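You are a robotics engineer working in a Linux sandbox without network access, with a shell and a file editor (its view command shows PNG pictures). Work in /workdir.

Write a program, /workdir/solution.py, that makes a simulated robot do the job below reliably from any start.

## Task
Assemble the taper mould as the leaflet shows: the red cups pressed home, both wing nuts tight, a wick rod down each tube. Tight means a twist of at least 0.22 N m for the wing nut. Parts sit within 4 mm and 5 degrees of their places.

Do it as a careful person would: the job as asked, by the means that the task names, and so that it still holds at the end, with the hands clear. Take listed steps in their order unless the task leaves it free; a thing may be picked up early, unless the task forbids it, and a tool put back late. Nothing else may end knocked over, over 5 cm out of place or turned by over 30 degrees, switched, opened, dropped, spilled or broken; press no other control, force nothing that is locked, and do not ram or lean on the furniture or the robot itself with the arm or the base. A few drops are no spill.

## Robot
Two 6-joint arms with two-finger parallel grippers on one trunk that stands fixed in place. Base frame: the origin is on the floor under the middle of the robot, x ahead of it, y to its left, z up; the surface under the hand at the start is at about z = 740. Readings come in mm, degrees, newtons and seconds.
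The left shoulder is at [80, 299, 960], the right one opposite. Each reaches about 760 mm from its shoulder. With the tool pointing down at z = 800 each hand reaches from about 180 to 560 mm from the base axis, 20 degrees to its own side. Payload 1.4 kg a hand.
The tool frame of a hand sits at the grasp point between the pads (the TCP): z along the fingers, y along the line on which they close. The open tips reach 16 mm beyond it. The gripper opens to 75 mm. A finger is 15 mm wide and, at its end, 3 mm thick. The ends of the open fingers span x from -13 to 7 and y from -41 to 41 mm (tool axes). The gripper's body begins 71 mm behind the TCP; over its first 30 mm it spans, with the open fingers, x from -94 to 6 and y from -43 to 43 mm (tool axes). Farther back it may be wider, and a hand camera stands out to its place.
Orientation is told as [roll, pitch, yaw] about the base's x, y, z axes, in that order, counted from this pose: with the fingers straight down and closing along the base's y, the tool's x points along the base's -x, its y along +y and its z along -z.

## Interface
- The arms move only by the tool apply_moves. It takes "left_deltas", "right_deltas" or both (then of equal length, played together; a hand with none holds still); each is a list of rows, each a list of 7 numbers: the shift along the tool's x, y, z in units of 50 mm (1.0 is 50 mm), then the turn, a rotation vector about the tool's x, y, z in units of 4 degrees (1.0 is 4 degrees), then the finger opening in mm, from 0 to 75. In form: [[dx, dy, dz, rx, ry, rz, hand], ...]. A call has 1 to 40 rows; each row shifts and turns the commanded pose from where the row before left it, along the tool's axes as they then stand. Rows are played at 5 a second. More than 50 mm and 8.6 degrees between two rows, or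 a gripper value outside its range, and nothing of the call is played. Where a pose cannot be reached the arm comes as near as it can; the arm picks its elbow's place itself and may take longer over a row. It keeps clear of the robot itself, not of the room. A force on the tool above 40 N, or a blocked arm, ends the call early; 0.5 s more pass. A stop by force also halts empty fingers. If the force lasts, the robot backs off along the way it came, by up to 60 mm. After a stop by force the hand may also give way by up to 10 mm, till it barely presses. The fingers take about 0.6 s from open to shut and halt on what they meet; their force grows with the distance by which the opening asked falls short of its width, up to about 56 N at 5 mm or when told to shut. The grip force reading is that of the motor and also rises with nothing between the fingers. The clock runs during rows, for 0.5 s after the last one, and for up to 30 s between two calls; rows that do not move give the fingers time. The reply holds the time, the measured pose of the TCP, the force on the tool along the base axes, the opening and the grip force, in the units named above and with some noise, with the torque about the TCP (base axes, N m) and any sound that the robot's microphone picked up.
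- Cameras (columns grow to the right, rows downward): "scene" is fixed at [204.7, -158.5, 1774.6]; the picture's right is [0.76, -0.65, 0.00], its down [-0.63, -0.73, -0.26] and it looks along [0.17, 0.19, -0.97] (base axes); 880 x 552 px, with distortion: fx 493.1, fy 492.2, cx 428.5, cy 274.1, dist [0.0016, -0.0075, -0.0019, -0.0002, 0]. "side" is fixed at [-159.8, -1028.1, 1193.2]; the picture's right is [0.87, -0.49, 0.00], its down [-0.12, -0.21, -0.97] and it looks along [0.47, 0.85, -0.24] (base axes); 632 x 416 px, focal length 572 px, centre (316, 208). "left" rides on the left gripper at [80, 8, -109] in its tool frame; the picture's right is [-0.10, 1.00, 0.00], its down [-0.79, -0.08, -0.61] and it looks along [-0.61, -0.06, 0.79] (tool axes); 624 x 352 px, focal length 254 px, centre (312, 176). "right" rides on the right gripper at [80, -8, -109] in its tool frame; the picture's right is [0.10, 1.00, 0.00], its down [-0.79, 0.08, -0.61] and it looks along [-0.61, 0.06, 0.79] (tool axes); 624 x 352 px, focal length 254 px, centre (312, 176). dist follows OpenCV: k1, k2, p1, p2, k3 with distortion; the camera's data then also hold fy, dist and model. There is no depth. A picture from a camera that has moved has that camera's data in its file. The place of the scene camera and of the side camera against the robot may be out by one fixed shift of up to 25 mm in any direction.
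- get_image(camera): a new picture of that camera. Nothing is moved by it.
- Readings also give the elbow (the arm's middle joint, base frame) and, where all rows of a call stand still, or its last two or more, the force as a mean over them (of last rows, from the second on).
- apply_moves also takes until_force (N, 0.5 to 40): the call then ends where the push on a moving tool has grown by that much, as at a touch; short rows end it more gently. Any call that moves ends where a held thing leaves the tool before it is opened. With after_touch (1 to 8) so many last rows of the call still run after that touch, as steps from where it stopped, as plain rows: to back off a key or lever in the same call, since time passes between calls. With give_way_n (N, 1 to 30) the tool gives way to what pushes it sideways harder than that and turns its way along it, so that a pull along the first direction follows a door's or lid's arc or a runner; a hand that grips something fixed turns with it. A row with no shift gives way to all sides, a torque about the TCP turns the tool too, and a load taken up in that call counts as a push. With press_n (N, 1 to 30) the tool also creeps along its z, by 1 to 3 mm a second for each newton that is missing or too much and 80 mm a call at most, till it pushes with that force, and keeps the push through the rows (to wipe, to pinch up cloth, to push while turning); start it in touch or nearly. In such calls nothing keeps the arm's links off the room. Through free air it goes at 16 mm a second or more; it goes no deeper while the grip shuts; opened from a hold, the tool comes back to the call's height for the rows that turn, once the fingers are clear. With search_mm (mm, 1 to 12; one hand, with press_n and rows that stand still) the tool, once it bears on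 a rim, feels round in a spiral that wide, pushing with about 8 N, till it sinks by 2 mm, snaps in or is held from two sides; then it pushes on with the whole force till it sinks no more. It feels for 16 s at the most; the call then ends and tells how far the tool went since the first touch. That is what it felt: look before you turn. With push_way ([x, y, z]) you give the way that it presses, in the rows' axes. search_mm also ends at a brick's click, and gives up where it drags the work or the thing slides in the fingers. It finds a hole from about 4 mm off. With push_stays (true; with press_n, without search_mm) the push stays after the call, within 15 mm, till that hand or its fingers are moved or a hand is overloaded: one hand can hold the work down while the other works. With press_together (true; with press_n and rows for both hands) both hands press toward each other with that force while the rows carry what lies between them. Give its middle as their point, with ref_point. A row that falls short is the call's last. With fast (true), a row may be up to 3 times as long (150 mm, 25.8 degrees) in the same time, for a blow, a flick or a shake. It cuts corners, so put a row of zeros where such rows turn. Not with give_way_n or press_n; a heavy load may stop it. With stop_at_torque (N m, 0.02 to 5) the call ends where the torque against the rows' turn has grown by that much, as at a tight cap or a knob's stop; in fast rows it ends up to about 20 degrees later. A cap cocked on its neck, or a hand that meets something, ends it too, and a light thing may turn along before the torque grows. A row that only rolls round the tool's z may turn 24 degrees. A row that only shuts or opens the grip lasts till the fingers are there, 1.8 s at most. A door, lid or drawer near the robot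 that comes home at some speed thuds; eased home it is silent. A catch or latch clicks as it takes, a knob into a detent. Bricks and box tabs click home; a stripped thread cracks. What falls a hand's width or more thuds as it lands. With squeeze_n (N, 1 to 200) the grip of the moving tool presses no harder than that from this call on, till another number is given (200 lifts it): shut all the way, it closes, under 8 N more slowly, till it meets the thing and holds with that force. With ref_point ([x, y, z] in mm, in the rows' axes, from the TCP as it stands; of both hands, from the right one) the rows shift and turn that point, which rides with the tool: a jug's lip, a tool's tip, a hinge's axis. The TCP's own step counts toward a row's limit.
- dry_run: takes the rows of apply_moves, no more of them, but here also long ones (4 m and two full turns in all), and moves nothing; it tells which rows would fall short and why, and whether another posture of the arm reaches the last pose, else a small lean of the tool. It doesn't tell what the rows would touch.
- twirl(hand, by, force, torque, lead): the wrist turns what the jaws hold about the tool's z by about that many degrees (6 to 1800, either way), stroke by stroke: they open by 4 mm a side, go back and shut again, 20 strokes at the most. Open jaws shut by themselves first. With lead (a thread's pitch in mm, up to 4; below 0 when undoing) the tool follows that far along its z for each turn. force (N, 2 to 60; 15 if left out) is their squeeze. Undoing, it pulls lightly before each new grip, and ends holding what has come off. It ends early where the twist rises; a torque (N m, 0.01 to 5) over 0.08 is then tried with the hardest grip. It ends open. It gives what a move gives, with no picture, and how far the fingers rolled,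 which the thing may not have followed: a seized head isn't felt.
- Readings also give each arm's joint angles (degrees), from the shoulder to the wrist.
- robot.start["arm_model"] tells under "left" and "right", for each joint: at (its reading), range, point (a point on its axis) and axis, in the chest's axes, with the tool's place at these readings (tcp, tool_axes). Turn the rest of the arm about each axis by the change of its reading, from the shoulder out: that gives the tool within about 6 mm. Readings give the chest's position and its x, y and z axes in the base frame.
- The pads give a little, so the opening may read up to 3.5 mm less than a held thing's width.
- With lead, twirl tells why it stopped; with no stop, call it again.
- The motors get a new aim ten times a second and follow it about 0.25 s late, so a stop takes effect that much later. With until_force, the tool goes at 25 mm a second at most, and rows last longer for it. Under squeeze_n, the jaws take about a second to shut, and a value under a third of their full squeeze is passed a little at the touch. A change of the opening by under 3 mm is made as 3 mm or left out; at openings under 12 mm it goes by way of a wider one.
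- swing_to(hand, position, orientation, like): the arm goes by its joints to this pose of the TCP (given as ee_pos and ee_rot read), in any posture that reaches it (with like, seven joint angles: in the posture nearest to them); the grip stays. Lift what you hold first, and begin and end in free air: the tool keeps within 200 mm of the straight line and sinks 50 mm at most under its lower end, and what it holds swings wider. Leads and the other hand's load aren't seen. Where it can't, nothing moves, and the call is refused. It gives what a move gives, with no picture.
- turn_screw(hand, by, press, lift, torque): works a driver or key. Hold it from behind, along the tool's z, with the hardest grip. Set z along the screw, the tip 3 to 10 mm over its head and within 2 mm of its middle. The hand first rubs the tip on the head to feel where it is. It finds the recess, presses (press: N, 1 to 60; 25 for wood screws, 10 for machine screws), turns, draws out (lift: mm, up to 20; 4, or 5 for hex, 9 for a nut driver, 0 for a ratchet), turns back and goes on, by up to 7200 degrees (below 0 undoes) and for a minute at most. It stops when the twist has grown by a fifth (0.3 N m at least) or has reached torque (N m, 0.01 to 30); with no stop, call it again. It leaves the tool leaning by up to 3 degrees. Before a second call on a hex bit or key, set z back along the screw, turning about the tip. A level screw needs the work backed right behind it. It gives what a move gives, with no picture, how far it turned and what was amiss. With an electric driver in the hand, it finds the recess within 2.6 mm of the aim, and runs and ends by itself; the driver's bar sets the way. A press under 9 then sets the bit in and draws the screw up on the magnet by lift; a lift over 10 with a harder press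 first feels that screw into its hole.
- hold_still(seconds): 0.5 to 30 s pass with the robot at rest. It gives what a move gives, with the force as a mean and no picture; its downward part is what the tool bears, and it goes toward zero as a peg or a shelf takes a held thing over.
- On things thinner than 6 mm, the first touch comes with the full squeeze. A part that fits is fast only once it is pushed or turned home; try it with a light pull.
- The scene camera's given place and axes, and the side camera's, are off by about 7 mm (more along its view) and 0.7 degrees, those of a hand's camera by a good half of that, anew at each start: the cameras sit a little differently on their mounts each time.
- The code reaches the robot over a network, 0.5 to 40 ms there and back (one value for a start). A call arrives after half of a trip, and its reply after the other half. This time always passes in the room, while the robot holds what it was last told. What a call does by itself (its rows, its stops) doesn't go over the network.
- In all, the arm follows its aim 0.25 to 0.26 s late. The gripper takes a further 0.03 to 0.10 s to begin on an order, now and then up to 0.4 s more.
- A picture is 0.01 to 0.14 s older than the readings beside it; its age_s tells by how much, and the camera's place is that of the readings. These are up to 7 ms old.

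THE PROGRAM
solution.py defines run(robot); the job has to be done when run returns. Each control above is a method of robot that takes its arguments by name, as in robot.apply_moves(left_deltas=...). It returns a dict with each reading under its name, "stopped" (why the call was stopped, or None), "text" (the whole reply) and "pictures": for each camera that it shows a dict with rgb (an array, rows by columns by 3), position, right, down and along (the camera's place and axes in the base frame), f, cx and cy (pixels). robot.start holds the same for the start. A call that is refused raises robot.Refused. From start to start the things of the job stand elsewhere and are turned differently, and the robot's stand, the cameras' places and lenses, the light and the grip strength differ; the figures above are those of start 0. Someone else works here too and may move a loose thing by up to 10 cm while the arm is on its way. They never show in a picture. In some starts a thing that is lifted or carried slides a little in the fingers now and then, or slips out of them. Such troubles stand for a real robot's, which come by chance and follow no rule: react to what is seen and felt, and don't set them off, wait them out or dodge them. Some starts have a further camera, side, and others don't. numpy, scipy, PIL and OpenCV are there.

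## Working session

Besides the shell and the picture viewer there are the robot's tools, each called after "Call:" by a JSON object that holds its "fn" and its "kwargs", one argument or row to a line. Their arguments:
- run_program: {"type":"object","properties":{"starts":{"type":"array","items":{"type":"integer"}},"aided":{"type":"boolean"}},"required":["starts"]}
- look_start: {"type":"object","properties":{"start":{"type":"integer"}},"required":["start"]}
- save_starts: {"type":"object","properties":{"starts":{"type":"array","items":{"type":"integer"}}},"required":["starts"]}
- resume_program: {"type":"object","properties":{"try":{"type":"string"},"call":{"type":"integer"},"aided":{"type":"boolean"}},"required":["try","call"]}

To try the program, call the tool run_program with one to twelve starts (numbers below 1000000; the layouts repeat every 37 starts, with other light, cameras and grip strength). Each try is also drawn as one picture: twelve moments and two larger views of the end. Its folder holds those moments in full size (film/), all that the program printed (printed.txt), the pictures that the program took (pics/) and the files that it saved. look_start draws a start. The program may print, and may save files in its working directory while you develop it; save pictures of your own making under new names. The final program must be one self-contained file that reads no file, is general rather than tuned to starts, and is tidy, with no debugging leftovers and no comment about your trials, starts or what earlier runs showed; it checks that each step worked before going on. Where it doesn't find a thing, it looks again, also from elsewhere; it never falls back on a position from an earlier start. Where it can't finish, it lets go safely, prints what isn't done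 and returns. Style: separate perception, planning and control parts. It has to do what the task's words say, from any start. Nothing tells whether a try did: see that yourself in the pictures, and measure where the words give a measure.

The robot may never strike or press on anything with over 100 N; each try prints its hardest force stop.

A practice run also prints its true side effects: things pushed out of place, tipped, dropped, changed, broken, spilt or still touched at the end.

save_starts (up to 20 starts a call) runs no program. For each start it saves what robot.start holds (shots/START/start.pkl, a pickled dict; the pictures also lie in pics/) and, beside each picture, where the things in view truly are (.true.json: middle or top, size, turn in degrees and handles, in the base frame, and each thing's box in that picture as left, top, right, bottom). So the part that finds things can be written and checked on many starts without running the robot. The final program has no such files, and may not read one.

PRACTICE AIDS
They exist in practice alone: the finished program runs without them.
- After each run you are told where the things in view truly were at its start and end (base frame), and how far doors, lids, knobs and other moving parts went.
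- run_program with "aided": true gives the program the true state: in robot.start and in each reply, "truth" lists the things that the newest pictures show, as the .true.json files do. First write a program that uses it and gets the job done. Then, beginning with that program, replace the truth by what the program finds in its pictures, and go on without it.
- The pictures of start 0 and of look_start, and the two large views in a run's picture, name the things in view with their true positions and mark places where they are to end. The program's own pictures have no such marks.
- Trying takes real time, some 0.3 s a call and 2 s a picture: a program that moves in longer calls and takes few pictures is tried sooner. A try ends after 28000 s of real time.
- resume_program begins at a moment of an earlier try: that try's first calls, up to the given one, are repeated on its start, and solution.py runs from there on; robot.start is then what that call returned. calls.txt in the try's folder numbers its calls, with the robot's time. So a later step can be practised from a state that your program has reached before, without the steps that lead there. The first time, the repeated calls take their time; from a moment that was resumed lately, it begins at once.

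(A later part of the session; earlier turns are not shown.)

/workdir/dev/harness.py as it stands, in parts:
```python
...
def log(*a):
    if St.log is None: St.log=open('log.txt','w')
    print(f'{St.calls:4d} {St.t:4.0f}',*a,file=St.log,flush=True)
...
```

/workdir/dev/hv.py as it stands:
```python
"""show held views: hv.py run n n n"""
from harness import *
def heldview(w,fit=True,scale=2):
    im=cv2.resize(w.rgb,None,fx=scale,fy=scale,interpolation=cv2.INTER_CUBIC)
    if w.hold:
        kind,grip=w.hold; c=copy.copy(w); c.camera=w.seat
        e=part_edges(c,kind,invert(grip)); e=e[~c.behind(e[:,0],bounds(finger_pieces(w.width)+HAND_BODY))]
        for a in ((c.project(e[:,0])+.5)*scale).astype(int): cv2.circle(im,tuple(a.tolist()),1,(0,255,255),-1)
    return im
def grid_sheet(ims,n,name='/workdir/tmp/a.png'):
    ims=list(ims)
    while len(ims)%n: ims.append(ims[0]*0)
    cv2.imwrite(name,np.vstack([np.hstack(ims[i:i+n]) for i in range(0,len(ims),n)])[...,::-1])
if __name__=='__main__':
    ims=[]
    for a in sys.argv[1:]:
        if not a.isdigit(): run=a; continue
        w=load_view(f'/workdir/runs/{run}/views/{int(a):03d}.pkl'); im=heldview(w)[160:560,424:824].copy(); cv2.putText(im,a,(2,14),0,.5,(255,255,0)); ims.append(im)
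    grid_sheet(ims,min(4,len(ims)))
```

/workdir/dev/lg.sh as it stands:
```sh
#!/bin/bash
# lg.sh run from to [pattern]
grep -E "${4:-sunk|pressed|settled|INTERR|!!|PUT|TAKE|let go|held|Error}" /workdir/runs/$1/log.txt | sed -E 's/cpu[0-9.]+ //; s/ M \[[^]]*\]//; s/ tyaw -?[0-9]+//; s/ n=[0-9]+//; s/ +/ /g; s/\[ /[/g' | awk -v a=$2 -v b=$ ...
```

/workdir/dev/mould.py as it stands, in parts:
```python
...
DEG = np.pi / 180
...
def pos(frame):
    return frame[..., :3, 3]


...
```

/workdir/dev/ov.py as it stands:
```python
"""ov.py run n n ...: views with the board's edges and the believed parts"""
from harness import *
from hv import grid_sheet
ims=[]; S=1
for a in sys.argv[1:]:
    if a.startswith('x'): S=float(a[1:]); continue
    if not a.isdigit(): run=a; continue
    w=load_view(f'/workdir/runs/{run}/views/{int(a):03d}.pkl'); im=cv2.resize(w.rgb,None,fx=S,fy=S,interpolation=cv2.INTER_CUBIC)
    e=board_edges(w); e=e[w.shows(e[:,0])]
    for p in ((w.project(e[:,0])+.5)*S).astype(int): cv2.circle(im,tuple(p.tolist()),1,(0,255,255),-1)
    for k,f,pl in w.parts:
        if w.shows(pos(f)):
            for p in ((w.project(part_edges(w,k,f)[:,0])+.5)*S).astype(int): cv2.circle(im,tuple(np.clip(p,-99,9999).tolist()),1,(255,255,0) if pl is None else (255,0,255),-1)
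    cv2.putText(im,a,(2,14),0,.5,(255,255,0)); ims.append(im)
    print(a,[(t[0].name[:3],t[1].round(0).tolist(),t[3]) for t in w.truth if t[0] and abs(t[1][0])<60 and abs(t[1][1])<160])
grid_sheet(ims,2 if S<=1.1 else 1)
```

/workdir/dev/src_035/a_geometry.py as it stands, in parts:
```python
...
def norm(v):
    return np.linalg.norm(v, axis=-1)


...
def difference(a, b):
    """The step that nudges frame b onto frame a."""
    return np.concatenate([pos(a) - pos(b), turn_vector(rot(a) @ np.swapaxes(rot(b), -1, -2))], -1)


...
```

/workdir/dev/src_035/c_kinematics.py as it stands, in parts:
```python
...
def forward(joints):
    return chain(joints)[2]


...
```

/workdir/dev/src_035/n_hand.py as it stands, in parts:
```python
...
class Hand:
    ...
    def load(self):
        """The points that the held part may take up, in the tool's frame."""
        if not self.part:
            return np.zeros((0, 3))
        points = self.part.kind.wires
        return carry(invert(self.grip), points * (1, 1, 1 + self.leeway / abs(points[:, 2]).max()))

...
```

```bash
cd /workdir/dev; W=175 ./lg.sh 035_start149 785 850 'INTERR|!!|PUT|TAKE|let go|confirm|LOSE|took|RIDD|sunk|held|revised' | head -50;  W=175 ./lg.sh 035_start149 915 960 'INTERR|!!|PUT|TAKE|let go|confirm|LOSE|took|RIDD|sunk|held|revised' | head -30
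```

```text
 786 1822 look165 r 163/166 s1 m[-0.1 0.3 -0. ] hf 54/68 s1 d[0.7 -0.1 0.6 0.3 -1.2 0.2] held rod [0.5 -80.3 931.1] tilt 1 err [-0.5 -0.3 1.1] ttilt 2
 791 1832 look166 r 156/163 s1 m[-0.1 0.1 0.1] hf 59/72 s1 d[0.3 -0. 0.5 0.4 -1. 0.3] held rod [0.3 -77.8 931. ] tilt 0 err [-0.7 0.2 1. ] ttilt 1
 792 1834 sunk [-0.8 0.4 0. ] tcp [-6. -81. 974.1] sl 30 F [0.4 -0.2 -0.7] w 5.3 g 23
 793 1838 sunk [0.4 4.3 3.8] tcp [-5.8 -78.3 900.8] sl 30 F [0.4 0.5 -1.1] w 5.3 g 22
 796 1846 sunk [0. 1.6 3.7] tcp [-5.7 -79.8 886.8] sl 30 F [0.4 -0.7 2.7] w 5.3 g 23
 797 1846 look167 r 103/120 s7 m[0.7 -0.6 0.2] hf 13/73 s0 d[-0.2 0.1 -0.2 0.2 -0.2 -0. ] held rod [0.1 -76.5 828.4] tilt 0 err [-0.9 1.5 0.4] ttilt 0
 798 1848 let go rod [0.1 -76.5 828.4] tilt 0 err [-0.9 1.5 0.4] ttilt 0 tcp [-5.1 -80.7 887. ] sl 30 F [0.4 0.2 1.3] w 15.4 g 0
 800 1849 confirm wick rod yaw 29 ev 1.00 0.86 0.86 rod [0. -78. 827.7] tilt 0 err [-1. 0. -0.3] ttilt 0
 801 1856 TAKE left rod [0. -78. 827.7] tilt 0 err [-1. 0. -0.3] ttilt 0 cost 3.7 slant 45 open 36
 803 1862 confirm wick rod yaw 30 ev 1.00 0.81 0.78 rod [0. -78. 827.7] tilt 0 err [-1. 0. -0.3] ttilt 0
 803 1862 revised rod [0. -78. 827.7] tilt 0 err [-1. 0. -0.3] ttilt 0
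 807 1873 sunk [-3. 2.7 -6.7] tcp [-10. -75.2 876. ] sl 44 F [0.5 1.7 0.7] w 35.3 g 0
 809 1875 INTERR Trying again: the fingers shut to 22.3 mm on the wick rod.
 814 1892 confirm wick rod yaw 32 ev 1.00 0.96 0.90 rod [0. -78. 827.7] tilt 0 err [1. 0. -0.3] ttilt 0
 815 1900 TAKE left rod [0. -78. 827.7] tilt 0 err [1. 0. -0.3] ttilt 0 cost 3.7 slant 45 open 36
 817 1906 confirm wick rod yaw 32 ev 1.00 0.83 0.75 rod [0. -78. 827.7] tilt 0 err [1. 0. -0.3] ttilt 0
 817 1906 revised rod [0. -78. 827.7] tilt 0 err [1. 0. -0.3] ttilt 0
 821 1917 sunk [-2.5 0.4 -5.2] tcp [-9.4 -77.8 877.5] sl 44 F [-0.1 0.8 0.7] w 36.5 g 0
 823 1920 INTERR Trying again: the fingers shut to 22.8 mm on the wick rod.
 827 1926 confirm wick rod yaw 30 ev 1.00 0.87 0.98 rod [0. -78. 827.7] tilt 0 err [1. 0. -0.3] ttilt 0
 827 1926 TAKE left rod [0. -78. 827.7] tilt 0 err [1. 0. -0.3] ttilt 0 cost 3.7 slant 45 open 36
 829 1932 confirm wick rod yaw 31 ev 1.00 0.81 0.76 rod [0. -78. 827.7] tilt 0 err [1. 0. -0.3] ttilt 0
 829 1932 revised rod [0. -78. 827.7] tilt 0 err [1. 0. -0.3] ttilt 0
 833 1942 sunk [-2.6 1.6 -4.8] tcp [-9.6 -76.4 878. ] sl 45 F [-0.5 0.1 0.6] w 35.3 g 0
 835 1944 INTERR Trying again: the fingers shut to 22.3 mm on the wick rod.
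 839 1952 confirm wick rod yaw 37 ev 1.00 0.93 0.82 rod [0. -78. 827.7] tilt 0 err [-1. 1. -0.3] ttilt 0
 839 1952 TAKE left rod [0. -78. 827.7] tilt 0 err [-1. 1. -0.3] ttilt 0 cost 4.2 slant 45 open 41
 841 1958 confirm wick rod yaw 37 ev 1.00 0.83 0.75 rod [0. -78. 827.7] tilt 0 err [-1. 1. -0.3] ttilt 0
 841 1958 revised rod [0. -78. 827.7] tilt 0 err [-1. 1. -0.3] ttilt 0
 845 1968 sunk [-1.3 2.3 -5.2] tcp [-8.3 -74.7 877.5] sl 44 F [0.6 -0.9 -0.3] w 41.0 g 0
 847 1972 INTERR Trying again: the fingers shut to 22.3 mm on the wick rod.
 918 2167 confirm wick rod yaw 28 ev 1.00 0.78 0.88 rod [0. -78. 827.7] tilt 0 err [0. 0. -0.3] ttilt 0
 919 2173 TAKE left rod [0. -78. 827.7] tilt 0 err [0. 0. -0.3] ttilt 0 cost 3.7 slant 45 open 36
 921 2180 confirm wick rod yaw 30 ev 1.00 0.84 0.76 rod [0. -78. 827.7] tilt 0 err [0. 0. -0.3] ttilt 0
 921 2180 revised rod [0. -78. 827.7] tilt 0 err [0. 0. -0.3] ttilt 0
 925 2190 sunk [-1.7 1.2 -2.8] tcp [-8.7 -76.6 879.9] sl 45 F [0.2 0.6 -0.2] w 35.5 g 0
 927 2192 INTERR Trying again: the fingers shut to 22.6 mm on the wick rod.
 932 2207 confirm wick rod yaw 28 ev 1.00 0.89 0.98 rod [0. -78. 827.7] tilt 0 err [0. 1. -0.3] ttilt 0
 933 2214 TAKE left rod [0. -78. 827.7] tilt 0 err [0. 1. -0.3] ttilt 0 cost 3.7 slant 38 open 41
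 935 2220 confirm wick rod yaw 28 ev 1.00 0.85 0.80 rod [0. -78. 827.7] tilt 0 err [0. 1. -0.3] ttilt 0
 935 2220 revised rod [0. -78. 827.7] tilt 0 err [0. 1. -0.3] ttilt 0
 939 2230 sunk [-1.7 2.1 -3.5] tcp [-7.7 -74.1 880.1] sl 37 F [1.3 0.3 0.7] w 40.6 g 0
 940 2233 !! stopped in row 1 (left hand): the held thing left the tool; the commanded pose is now the measured one
 941 2234 took tcp [-10.7 -75.2 884. ] sl 37 F [-0.8 0.5 -1. ] w 5.3 g 24
 942 2234 look190 l 76/106 s0 m[-0. 0.1 0. ] hf 13/76 s0 d[-0.4 -0.2 -0.5 -0.1 -0.1 -0.1] held rod [-0.2 -78.5 827.7] tilt 0 err [-0.2 0.5 -0.3] ttilt 0
 943 2239 PUT 3 cost 1.1 [0. 78. 874.] slant 37
 946 2243 look191 l 101/109 s0 m[-0. 0. 0.1] hf 66/75 s0 d[-0.4 -0.1 -0. -0.2 -0.5 -0.4] held rod [-1.5 77.9 934.1] tilt 1 err [-0.5 -0.1 -0.9] ttilt 1
 951 2252 look192 l 101/109 s1 m[-0. -0.2 0.2] hf 66/75 s0 d[-0.5 -0. 0.1 -0. -0.8 -0.3] held rod [-0.2 78.5 929.7] tilt 0 err [-0.2 0.5 -1.3] ttilt 0
 952 2254 sunk [-0.5 -0.8 0.4] tcp [-11.3 77.4 972.4] sl 37 F [2.5 -0.1 1. ] w 5.3 g 24
 953 2258 sunk [3.1 -1.2 5. ] tcp [-9.1 77.6 899.9] sl 37 F [-0.8 0.2 0. ] w 5.3 g 24
 956 2266 sunk [1.8 -1.2 3.2] tcp [-9.8 77.5 884.1] sl 37 F [-2. 0.6 1.1] w 5.3 g 24
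 957 2266 look193 l 87/95 s1 m[-0.1 -0.2 -0. ] hf 14/76 s0 d[0.3 -0.1 0.1 0.1 0.3 -0. ] held rod [1.5 77.1 827.8] tilt 0 err [-0.5 1.1 -0.2] ttilt 0
 958 2268 let go rod [1.5 77.1 827.8] tilt 0 err [1.5 0.1 -0.2] ttilt 0 tcp [-9.8 77.2 884.1] sl 37 F [0. 0.1 0.2] w 15.4 g 0
 960 2270 confirm wick rod yaw 2 ev 1.00 0.85 0.84 rod [0. 78. 827.7] tilt 0 err [0. 1. -0.3] ttilt 0
```

```bash
cd /workdir/dev; W=175 ./lg.sh 035_start149 801 835 'look|settled|sunk|!!'; python3 - <<'EOF'
from harness import *
R=pickle.load(open('/workdir/runs/035_start149/rec.pkl','rb'))
for r in R:
    if 802<=r[0]<=809 or 817<=r[0]<=822: print(r[0],r[2][0],'cmd',r[3]/DEG,'lag',(r[3]-r[4])/DEG,'bias',r[5]/DEG,pos(r[9]))
EOF
python3 hv.py 035_start149 72 73 74; cp ../tmp/a.png ../tmp/b.png; python3 ov.py 035_start149 81 82
```

```text
 803 1862 look169 l 37/53 s2 m[-0. -0. -0.]
 806 1870 settled [-2.5 1.6 -4.5] tcp [-9.5 -76.2 894.2] sl 44 F [0.1 -0.6 -0.5] w 35.3 g 0
 807 1873 sunk [-3. 2.7 -6.7] tcp [-10. -75.2 876. ] sl 44 F [0.5 1.7 0.7] w 35.3 g 0
 814 1892 look170 r 202/209 s1 m[0.1 -0.1 0.2]
 817 1906 look171 l 46/59 s6 m[0.1 -0.4 -0.1]
 820 1914 settled [-2.4 4.1 -7.5] tcp [-9.4 -74.2 891.2] sl 44 F [0.8 -0.4 0. ] w 36.5 g 0
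 821 1917 sunk [-2.5 0.4 -5.2] tcp [-9.4 -77.8 877.5] sl 44 F [-0.1 0.8 0.7] w 36.5 g 0
 827 1926 look172 l 97/133 s1 m[-0. -0.2 0.1]
 829 1932 look173 l 47/61 s2 m[-0. 0. -0.]
 832 1939 settled [-2.4 2.2 -7.8] tcp [-9.4 -75.8 890.9] sl 44 F [-0.2 0.5 -0.2] w 35.3 g 0
 833 1942 sunk [-2.6 1.6 -4.8] tcp [-9.6 -76.4 878. ] sl 45 F [-0.5 0.1 0.6] w 35.3 g 0
802 l cmd [-45.3  42.9 -36.3 -45.2  30.3  36.9] lag [-0.3  1.2 -3.1  1.3  0.5  1.1] bias [ 0.   0.2 -1.2  1.2 -0.1  1. ] [ -8.5 -74.9 907. ]
804 l cmd [-45.3  42.6 -33.7 -47.1  29.2  36.4] lag [-0.2  0.6 -2.7  1.6  0.1  0.8] bias [ 0.   0.2 -1.2  1.2 -0.1  1. ] [-11.  -75.4 894.2]
805 l cmd [-45.3  42.9 -33.8 -47.1  29.5  36.2] lag [-0.2  0.7 -2.6  1.8  0.2  0.9] bias [ 0.   0.4 -1.2  1.2  0.1  0.8] [-10.  -75.7 894.1]
806 l cmd [-45.3  43.  -33.8 -47.1  29.6  36.3] lag [-0.2  0.8 -2.5  1.9  0.2  0.9] bias [ 0.   0.6 -1.2  1.2  0.1  0.9] [ -9.5 -76.2 894.2]
807 l cmd [-45.3  43.9 -31.5 -50.2  29.7  36.3] lag [-0.2  0.6 -2.3  1.5  0.3  0.8] bias [ 0.   0.6 -1.2  1.2  0.1  0.9] [-10.  -75.2 876. ]
808 l cmd [-45.3  43.9 -31.5 -50.2  29.7  36.3] lag [-0.2  0.6 -2.3  1.7  0.5  0.8] bias [ 0.   0.6 -1.2  1.2  0.1  0.9] [-10.1 -76.8 876.4]
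809 l cmd [-45.3  43.9 -31.5 -50.2  29.7  36.3] lag [-0.1  0.6 -2.3  1.7  0.5  0.8] bias [ 0.   0.6 -1.2  1.2  0.1  0.9] [-10.3 -77.1 876.4]
818 l cmd [-45.7  44.4 -36.3 -44.2  31.6  39.3] lag [-0.1  0.7 -2.4  1.9 -0.1  0.9] bias [ 0.   0.6 -1.2  1.2  0.1  0.9] [ -9.3 -76.5 893.4]
819 l cmd [-45.7  44.5 -36.3 -44.3  31.9  39.3] lag [-0.1  0.7 -2.5  1.6  0.1  0.7] bias [ 0.   0.7 -1.2  1.2  0.   0.9] [-10.4 -75.9 891.8]
820 l cmd [-45.7  44.5 -36.3 -44.3  32.1  39.3] lag [-0.2  0.7 -2.7  1.8  0.2  0.9] bias [ 0.   0.7 -1.2  1.2  0.1  0.8] [ -9.4 -74.2 891.2]
821 l cmd [-45.7  45.2 -33.9 -47.4  31.5  39.3] lag [-0.2  0.7 -2.3  1.9  0.2  0.7] bias [ 0.   0.7 -1.2  1.2  0.1  0.9] [ -9.4 -77.8 877.5]
822 l cmd [-45.7  45.2 -33.9 -47.4  31.5  39.3] lag [-0.2  0.7 -2.3  1.9  0.2  0.7] bias [ 0.   0.7 -1.2  1.2  0.1  0.9] [ -9.3 -77.4 877.6]
81 [('tub', [0.0, 78.0, 826.0], 0), ('tub', [0.0, -26.0, 826.0], 0), ('tub', [0.0, 26.0, 826.0], 0), ('cup', [0.0, 78.0, 782.0], 0), ('cup', [0.0, -78.0, 782.0], 0), ('cup', [0.0, -26.0, 782.0], 0), ('cup', [0.0, 26.0, 782.0], 0)]
82 [('tub', [0.0, 78.0, 826.0], 0), ('tub', [0.0, -26.0, 826.0], 0), ('tub', [0.0, 26.0, 826.0], 0), ('cup', [0.0, 78.0, 782.0], 0), ('cup', [0.0, -78.0, 782.0], 0), ('cup', [0.0, -26.0, 782.0], 0), ('cup', [0.0, 26.0, 782.0], 0)]
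```

View /workdir/tmp/b.png

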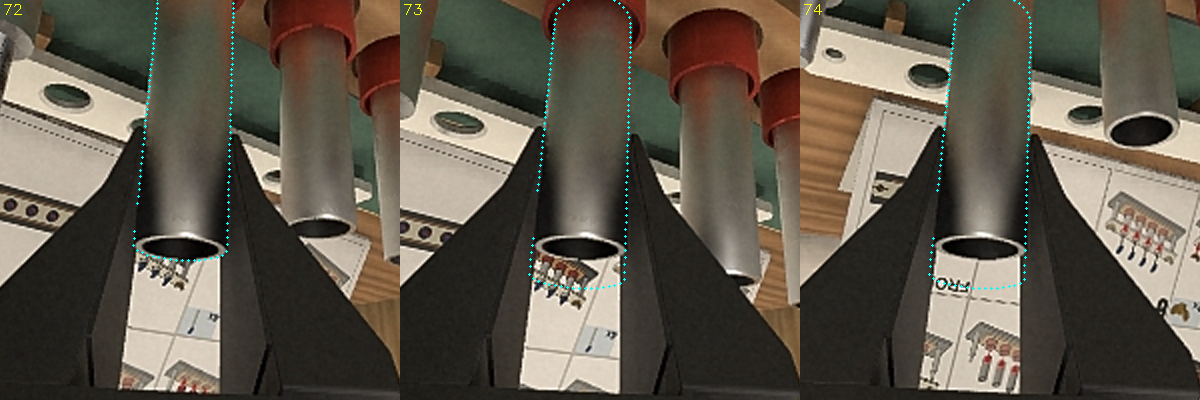

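View /workdir/tmp/a.png

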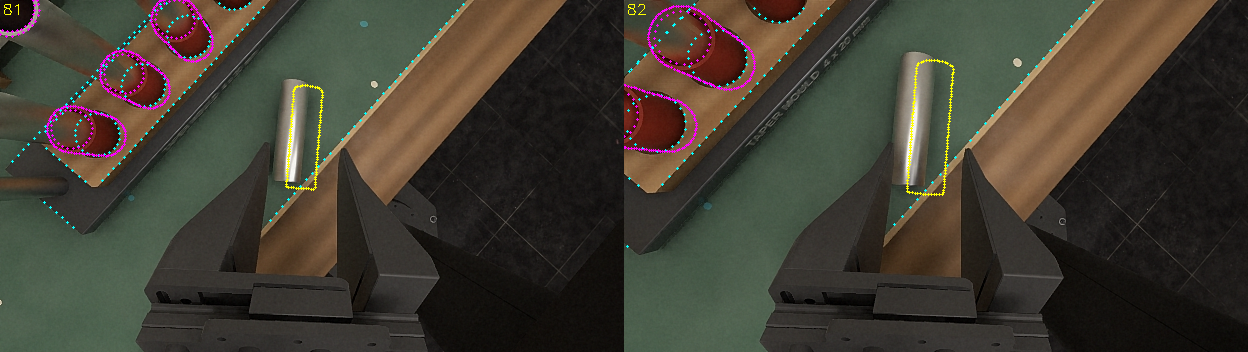

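```bash
cd /workdir/dev; grep -H "held tube" ../runs/0{28,29,30,34,35}_*/log.txt | grep -E "d\[ ?-?0\. +-?0\. +-?0\. +-?0\. +-?0\. +-?0\.\]" | sed -E 's/.*runs.//; s/.log.txt//; s/cpu[0-9.]+ //; s/ m\[[^]]*\]//; s/d\[[^]]*\]//; s/ +/ /g' | cut -c1-140; python3 - <<'EOF'
from harness import *
import glob,re
for d in sorted(glob.glob('/workdir/runs/03[05]_*')):
    R=pickle.load(open(d+'/rec.pkl','rb')); out=[]
    for s in ('left','right'):
        B=np.array([r[5] for r in R if r[2]==s])/DEG
        out.append(f'{s[0]} sat%'+str((100*(abs(B)>1.19).mean(0)).astype(int)))
    E=np.array([list(map(float,m.split())) for m in re.findall(r'settled \[(.*?)\]',open(d+'/log.txt').read())])
    print(d[-12:],*out,'settle |z|>3: %d of %d'%((abs(E[:,2])>3).sum(),len(E)),'xy>2: %d'%(norm(E[:,:2])>2).sum())
EOF
```

```text
028_start128: 251 462 look70 l 40/48 s0 hf 71/108 s4 held tube [166.8 321.5 824.9] tilt 2 err [ 1.8 0.5 30.9] ttilt 1 tyaw -132 n=01124
028_start134: 216 447 look58 r 151/185 s1 hf 64/64 s1 held tube [ -1.7 27. 863.5] tilt 1 err [ 3.3 2. -2.5] ttilt 0 tyaw -43 n=02124
028_start134: 342 712 look87 l 91/108 s3 hf 61/108 s2 held tube [ 1. -26.1 836.1] tilt 1 err [ 1. 0.9 10.1] ttilt 0 tyaw 75 n=00124
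030_start123: 258 497 look58 r 165/220 s1 hf 37/60 s2 held tube [ 1.4 26.2 840.2] tilt 1 err [3.4 2.2 1.2] ttilt 0 tyaw 134 n=03124
030_start123: 334 699 look69 r 201/234 s10 hf 45/63 s1 held tube [ 1.3 -76.6 822.9] tilt 1 err [ 1.3 1.4 -3.1] ttilt 1 tyaw 120 n=03124
030_start135: 275 570 look74 l 125/145 s1 hf 48/61 s10 held tube [ 6.5 26. 880.7] tilt 6 err [ 3.5 -0. -1.3] ttilt 6 tyaw -159 n=01124
030_start139: 253 529 look69 l 133/140 s0 hf 94/133 s14 held tube [-121.5 76.1 816.1] tilt 4 err [ 0.5 1.1 -1.9] ttilt 178 tyaw 40 n=02124
034_start139: 562 1237 look128 r 213/215 s1 hf 58/64 s10 held tube [ 2.4 27.5 833.1] tilt 3 err [ 3.4 -2.5 -4.9] ttilt 7 tyaw 15 n=00124
034_start140: 637 1408 look140 r 182/191 s10 hf 64/64 s10 held tube [ 1. -27.3 823.1] tilt 3 err [ 0. -1.3 -3.9] ttilt 179 tyaw -75 n=00124
035_start149: 269 516 look73 r 115/138 s1 hf 67/113 s3 held tube [ 2.5 -76.9 832.9] tilt 1 err [2.5 1.1 6.9] ttilt 0 tyaw 67 n=00124
035_start151: 281 594 look71 r 191/231 s4 hf 64/64 s19 held tube [ -4.3 -19.1 875.5] tilt 3 err [-0.3 1.9 -3.5] ttilt 2 tyaw 60 n=01124
030_start123 l sat%[0 0 0 0 0 0] r sat%[0 2 2 0 0 0] settle |z|>3: 6 of 33 xy>2: 6
030_start124 l sat%[0 0 0 0 0 0] r sat%[0 0 0 0 0 0] settle |z|>3: 5 of 70 xy>2: 9
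030_start128 l sat%[ 0 47  0 41 39 39] r sat%[0 0 0 0 0 0] settle |z|>3: 6 of 32 xy>2: 12
030_start129 l sat%[0 0 0 0 0 0] r sat%[0 0 0 0 0 0] settle |z|>3: 2 of 60 xy>2: 8
030_start134 l sat%[0 0 0 0 0 0] r sat%[0 0 0 0 0 0] settle |z|>3: 3 of 37 xy>2: 7
030_start135 l sat%[0 0 1 0 0 0] r sat%[0 4 0 0 0 0] settle |z|>3: 4 of 68 xy>2: 7
030_start139 l sat%[ 0  0 32  0  0  0] r sat%[0 0 0 0 0 0] settle |z|>3: 4 of 74 xy>2: 6
030_start140 l sat%[0 0 0 0 0 0] r sat%[0 0 0 0 0 0] settle |z|>3: 8 of 69 xy>2: 6
030_start141 l sat%[0 0 0 0 0 0] r sat%[0 0 4 0 0 0] settle |z|>3: 3 of 64 xy>2: 10
030_start142 l sat%[0 0 0 0 0 0] r sat%[0 0 0 0 0 0] settle |z|>3: 1 of 57 xy>2: 5
030_start143 l sat%[0 0 0 0 0 0] r sat%[0 0 0 0 0 0] settle |z|>3: 6 of 63 xy>2: 11
030_start147 l sat%[0 0 0 0 0 0] r sat%[0 0 0 0 0 0] settle |z|>3: 0 of 9 xy>2: 1
035_start148 l sat%[0 0 0 0 0 0] r sat%[0 0 0 0 0 0] settle |z|>3: 1 of 60 xy>2: 3
035_start149 l sat%[ 0  0 27 27  0  0] r sat%[0 0 0 0 0 0] settle |z|>3: 14 of 91 xy>2: 22
035_start150 l sat%[0 0 0 0 0 0] r sat%[0 0 0 0 0 0] settle |z|>3: 3 of 61 xy>2: 10
035_start151 l sat%[0 0 0 0 0 0] r sat%[0 0 7 0 0 0] settle |z|>3: 9 of 69 xy>2: 11
035_start152 l sat%[0 0 0 0 0 0] r sat%[0 0 2 0 0 0] settle |z|>3: 7 of 63 xy>2: 10
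035_start153 l sat%[0 0 0 0 0 0] r sat%[0 0 0 0 0 0] settle |z|>3: 0 of 56 xy>2: 0
035_start154 l sat%[0 0 0 0 0 0] r sat%[ 0  0 16  0  0  0] settle |z|>3: 11 of 65 xy>2: 7
035_start155 l sat%[0 5 8 0 0 0] r sat%[ 0 32 39 34  0  0] settle |z|>3: 8 of 73 xy>2: 16
035_start156 l sat%[0 0 0 0 0 0] r sat%[0 0 0 0 0 0] settle |z|>3: 2 of 71 xy>2: 14
035_start157 l sat%[0 0 0 0 0 0] r sat%[0 3 7 1 0 0] settle |z|>3: 12 of 89 xy>2: 20
035_start158 l sat%[0 0 0 0 0 0] r sat%[0 0 0 0 0 0] settle |z|>3: 0 of 63 xy>2: 5
035_start159 l sat%[0 0 0 0 0 0] r sat%[0 0 0 0 0 0] settle |z|>3: 1 of 55 xy>2: 10
```

```bash
cd /workdir/dev; cat > t84.py <<'EOF'
from harness import *
run,side,a,b=sys.argv[1],sys.argv[2],int(sys.argv[3]),int(sys.argv[4]); step=int(sys.argv[5]) if len(sys.argv)>5 else 1
R=[r for r in pickle.load(open(f'/workdir/runs/{run}/rec.pkl','rb')) if r[2][0]==side and a<=r[0]<=b]
for r in R[::step]:
    d=difference(forward(r[3]),forward(r[4]))
    print(r[0],'q',(r[4]/DEG).round().astype(int),'lag',(r[3]-r[4])/DEG,'bias',r[5]/DEG,'gap',d[:3],d[3:]/DEG)
EOF
python3 t84.py 035_start149 l 0 1100 9
```

```text
4 q [ 65 -10   0   0   0   0] lag [ 0.4 -0.8  0.8 -0.6 -0.1  0.4] bias [0. 0. 0. 0. 0. 0.] gap [-1.4 -0.5 -0.9] [ 0.4 -0.4  0.8]
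37 q [-46  51 -46  -8   1   5] lag [-0.3  0.4  0.  -0.4  0.2  0.3] bias [0. 0. 0. 0. 0. 0.] gap [-0.6 -1.8 -3.4] [ 0.1 -0.1  0. ]
50 q [-28  61 -53 -10   1 -60] lag [ 0.2  0.3 -0.   0.1 -0.  -0.1] bias [ 0.   0.4 -0.2  0.   0.   0. ] gap [ 0.2  2.  -2. ] [0.1 0.3 0.1]
62 q [-28  62 -51 -12   1 -61] lag [ 0.  -0.1 -0.2  0.1  0.   0.1] bias [ 0.  -0.  -0.3  0.2  0.  -0.1] gap [ 0.8 -0.2  1.8] [-0.1 -0.2  0.1]
74 q [ -9  36  -2 -46 -11 -50] lag [ 0.1  0.3 -0.   0.  -0.  -0. ] bias [ 0.   0.3 -0.1  0.1 -0.1 -0. ] gap [-0.7  0.6 -2. ] [0.  0.3 0.1]
86 q [-29  54 -42 -30   1   0] lag [-0.1 -0.3 -0.2  0.2 -0.  -0. ] bias [ 0.  -0.2 -0.1 -0.  -0.   0. ] gap [ 0.3 -1.2  3.5] [-0.1 -0.2 -0.1]
99 q [ -9  57 -47 -36   2   5] lag [ 0.   0.8  0.3 -0.1 -0.4 -0.1] bias [ 0.  -0.3 -0.1  0.  -0.  -0. ] gap [-2.8 -0.4 -8.5] [-0.2  1.  -0.2]
111 q [-34  53 -39 -39   2   5] lag [-0.1  0.2 -0.3 -0.1  0.  -0.1] bias [ 0.   0.3 -0.3  0.1 -0.   0.1] gap [ 0.5 -1.7 -0.5] [-0.  -0.2 -0.2]
123 q [ 10  55 -51 -37  -1  -3] lag [ 0.3  0.5 -0.2 -0.5 -0.3 -0.1] bias [ 0.   0.2 -0.2 -0.   0.   0.1] gap [ 1.4  2.3 -3.1] [-0.2 -0.2 -0. ]
136 q [-37  55 -40 -45 -11 -19] lag [-0.1  0.3 -0.1 -0.1 -0.1 -0.1] bias [ 0.   0.3 -0.1  0.   0.1  0. ] gap [-1.1 -1.3 -2.1] [ 0.   0.1 -0.3]
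147 q [-36  54 -42 -42 -11 -20] lag [ 0.1 -0.9 -0.6  0.2  0.   0. ] bias [ 0.   0.3 -0.1 -0.1 -0.1  0. ] gap [ 3.8 -1.9 12.2] [-0.8 -1.1  0.1]
161 q [-24  45 -39 -23  -1  -5] lag [-0.2  0.6  0.1 -0.1  0.3  0.3] bias [ 0.   0.3 -0.1  0.  -0.  -0. ] gap [-1.5 -0.9 -5.4] [0.4 0.5 0.1]
172 q [-24  46 -41 -22  -1  -5] lag [ 0.1 -0.9 -1.   0.7  0.  -0. ] bias [ 0.   0.3 -0.3 -0.  -0.  -0. ] gap [ 3.  -0.2 12.2] [-0.5 -1.1  0.1]
186 q [-29  53 -52 -18   1   0] lag [-0.1 -1.1  0.4 -0.4  0.4 -0.4] bias [ 0.   0.2 -0.1 -0.1 -0.1  0. ] gap [ 1.3 -0.5  7.3] [-0.1 -1.1 -0.4]
197 q [-29  53 -53 -18   0   0] lag [-0.2  0.2 -0.  -0.3  0.   0. ] bias [ 0.  -0.2 -0.4  0.1 -0.  -0. ] gap [ 0.2 -1.9 -1.5] [-0.  -0.1 -0.2]
210 q [  1  48 -35 -38   1   0] lag [0.2 0.4 0.  0.1 0.1 0.1] bias [ 0.   0.2 -0.1 -0.2  0.   0. ] gap [-1.3  1.6 -3.5] [0.  0.5 0.3]
221 q [-34  51 -48 -27  -4 -10] lag [ 0.  -0.2 -0.3 -0.   0.   0.1] bias [ 0.   0.  -0.1  0.1 -0.1  0. ] gap [ 1.7 -0.9  4. ] [-0.4 -0.5  0.1]
232 q [-34  52 -49 -27  -4  -9] lag [ 0.   0.2 -0.3 -0.1 -0.   0. ] bias [ 0.   0.1 -0.3 -0.1 -0.1  0.1] gap [ 1.3 -0.6  0.2] [-0.2 -0.1  0. ]
417 q [-29  67 -56 -40   6 -63] lag [-0.1  0.3  0.3 -0.4  0.1 -0.1] bias [ 0.   0.3 -0.2 -0.2  0.   0.1] gap [-0.8 -0.5 -3.5] [ 0.2  0.1 -0.1]
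428 q [-38  26  10 -50  -1 -52] lag [ 0.2 -0.7 -0.6  0.4 -0.1 -0. ] bias [ 0.   0.1 -0.2 -0.3  0.1  0. ] gap [ 3.5 -1.7  6.6] [-0.6 -0.7  0.1]
441 q [-22  49 -44 -12 -13 114] lag [ 0.2 -0.3 -0.5  0.1 -0.   0.1] bias [ 0.   0.2 -0.2 -0.2  0.1  0.1] gap [2.7 0.5 5.4] [-0.3 -0.6  0.3]
453 q [-22  49 -39 -19 -14 114] lag [ 0.1 -0.2 -0.5 -0.3 -0.6  0. ] bias [ 0.  -0.7 -0.5 -0.1 -0.5  0. ] gap [ 2.9 -2.1  5.2] [-0.9 -0.6  0. ]
500 q [-43  51 -26 -34  -1   0] lag [ 0.1  0.4  0.3 -0.2  0.1  0.1] bias [ 0.   0.2 -0.2  0.2 -0.1 -0. ] gap [-0.9  2.3 -4.2] [0.4 0.3 0.2]
513 q [-18  49 -54  -6   1   3] lag [ 0.   0.9 -1.3  0.9  0.  -0.1] bias [ 0.  -0.4 -0.1  0.1 -0.  -0. ] gap [ 0.7 -0.2 -1.3] [ 0.1  0.4 -0.1]
524 q [-18  44 -39  -8  16  93] lag [-0.2  0.5 -0.3 -0.1  0.3  0.3] bias [ 0.  -0.  -0.3  0.1 -0.   0. ] gap [ 1.  -1.3 -2.8] [ 0.3 -0.1  0.1]
533 q [-17  44 -38 -10 -15 -89] lag [-0.   0.8 -0.5  0.3  0.1 -0.7] bias [ 0.  -0.  -0.3  0.1 -0.   0. ] gap [ 1.   0.1 -3.5] [ 0.3  0.2 -0.7]
542 q [-17  44 -39  -9 -15 -89] lag [ 0.   0.5 -0.1 -0.1  0.2 -0.2] bias [ 0.  -0.  -0.3  0.1 -0.   0. ] gap [ 0.6  0.6 -3.5] [ 0.3  0.2 -0.2]
551 q [-18  44 -38 -10  16  92] lag [-0.1  0.9 -0.7  0.4  0.4  0.4] bias [ 0.  -0.  -0.3  0.1 -0.   0. ] gap [ 0.9 -0.3 -3.5] [0.5 0.3 0.3]
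560 q [-18  44 -39  -9  16  93] lag [-0.2  0.3  0.  -0.3  0.1  0.2] bias [ 0.  -0.  -0.3  0.1 -0.   0. ] gap [ 0.5 -1.7 -2.5] [ 0.1 -0.1 -0. ]
569 q [-18  41 -32 -20  15  64] lag [0. 0. 0. 0. 0. 0.] bias [ 0.  -0.  -0.3  0.1 -0.   0. ] gap [0. 0. 0.] [0. 0. 0.]
580 q [ 65 -10   0   0   0   0] lag [ 0.3 -0.3  0.5  0.5 -0.3 -0.4] bias [ 0.  -0.  -0.3  0.1 -0.   0. ] gap [-2.2 -3.3 -0.8] [-0.6 -0.  -0.1]
672 q [-40  48 -20 -56 -35 -49] lag [-0.1  0.4  0.4 -1.1 -0.7  1.3] bias [ 0.  -0.  -0.3  0.1 -0.   0. ] gap [-2.9 -2.1 -3.3] [-0.6  1.   0.5]
684 q [-63  53 -12 -41  41 -86] lag [-0.3  0.7 -2.   1.4 -0.5  0.8] bias [ 0.   0.2 -1.2  1.2 -0.1  1. ] gap [-0.5 -6.5  0.4] [-0.6  0.3  0.3]
808 q [-45  43 -29 -52  29  35] lag [-0.2  0.6 -2.3  1.7  0.5  0.8] bias [ 0.   0.6 -1.2  1.2  0.1  0.9] gap [ 2.3 -3.1  5.9] [-0.3 -0.3  0.7]
821 q [-46  45 -32 -49  31  39] lag [-0.2  0.7 -2.3  1.9  0.2  0.7] bias [ 0.   0.7 -1.2  1.2  0.1  0.9] gap [ 1.2 -3.1  4.4] [-0.2  0.1  0.5]
832 q [-45  43 -33 -47  31  37] lag [-0.2  0.5 -2.6  2.   0.1  0.8] bias [ 0.   0.6 -1.2  1.2  0.1  0.9] gap [ 1.4 -4.4  7.5] [-0.6 -0.1  0.4]
843 q [-44  40 -27 -54  25  29] lag [ 0.   0.6 -2.3  1.7  0.2  0.8] bias [ 0.   0.6 -1.2  1.2  0.1  0.8] gap [ 2.8 -2.6  5.2] [-0.4  0.   0.7]
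856 q [-45  42 -31 -49  30  35] lag [-0.2  0.9 -2.3  1.8  0.   0.7] bias [ 0.   0.6 -1.2  1.2  0.1  0.8] gap [ 0.9 -4.   2.7] [-0.2  0.2  0.3]
866 q [-46  44 -37 -42  33  41] lag [-0.4  1.3 -2.3  1.7  0.5  1.2] bias [ 0.   0.8 -1.2  1.2  0.1  0.8] gap [ 0.  -4.  -1.2] [-0.   0.2  0.8]
876 q [64 -9 -1  0  1  1] lag [ 1.1 -1.3  0.9  1.2 -1.  -0.6] bias [ 0.   0.9 -1.2  1.2  0.1  0.8] gap [-5.7 -8.2  0.8] [-1.2 -0.5  0.3]
889 q [-46  45 -38 -40  33  42] lag [ 0.1 -0.3 -3.6  2.6  0.1  0.6] bias [ 0.   0.7 -1.2  1.2  0.1  0.8] gap [ 4.2 -3.  20.6] [-1.3 -1.   0.5]
900 q [-46  46 -34 -46  33  42] lag [-0.1  0.8 -2.3  2.   0.3  0.9] bias [ 0.   0.7 -1.2  1.2  0.1  0.8] gap [ 1.2 -2.3  3.5] [-0.2  0.1  0.6]
913 q [-46  45 -32 -49  32  40] lag [-0.2  0.7 -2.5  2.2  0.3  0.8] bias [ 0.   0.8 -1.2  1.2  0.1  0.8] gap [ 1.1 -3.6  5.6] [-0.2  0.   0.5]
926 q [-45  43 -29 -52  29  35] lag [-0.2  0.8 -2.3  1.9  0.2  0.8] bias [ 0.   0.6 -1.2  1.2  0.2  0.8] gap [ 0.9 -3.3  2.9] [-0.2  0.3  0.5]
939 q [-42  44 -34 -47  15  21] lag [-0.3  0.7 -2.   1.5  0.1  0.6] bias [ 0.   0.6 -1.2  1.2  0.1  0.7] gap [ 0.6 -4.   3.6] [-0.2  0.1  0.3]
952 q [-28  22 -21 -37  17  24] lag [ 0.1 -0.2  0.1 -0.3  0.1  0.1] bias [ 0.  -0.2 -0.1 -0.1  0.2  0.1] gap [1.2 0.9 1.4] [-0.1 -0.4  0.3]
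```

```bash
cd /workdir; ls; wc -l dev/src/*.py
```

```text
dev
pics
runs
shots
solution.py
start0
tmp
   127 dev/src/a_geometry.py
   196 dev/src/b_shapes.py
   188 dev/src/c_kinematics.py
   240 dev/src/d_edges.py
   106 dev/src/e_board.py
   406 dev/src/f_parts.py
   215 dev/src/g_workspace.py
   112 dev/src/h_clearance.py
   477 dev/src/i_plans.py
   234 dev/src/m_arm.py
   323 dev/src/n_hand.py
    71 dev/src/o_nuts.py
   219 dev/src/p_job.py
  2914 total
```

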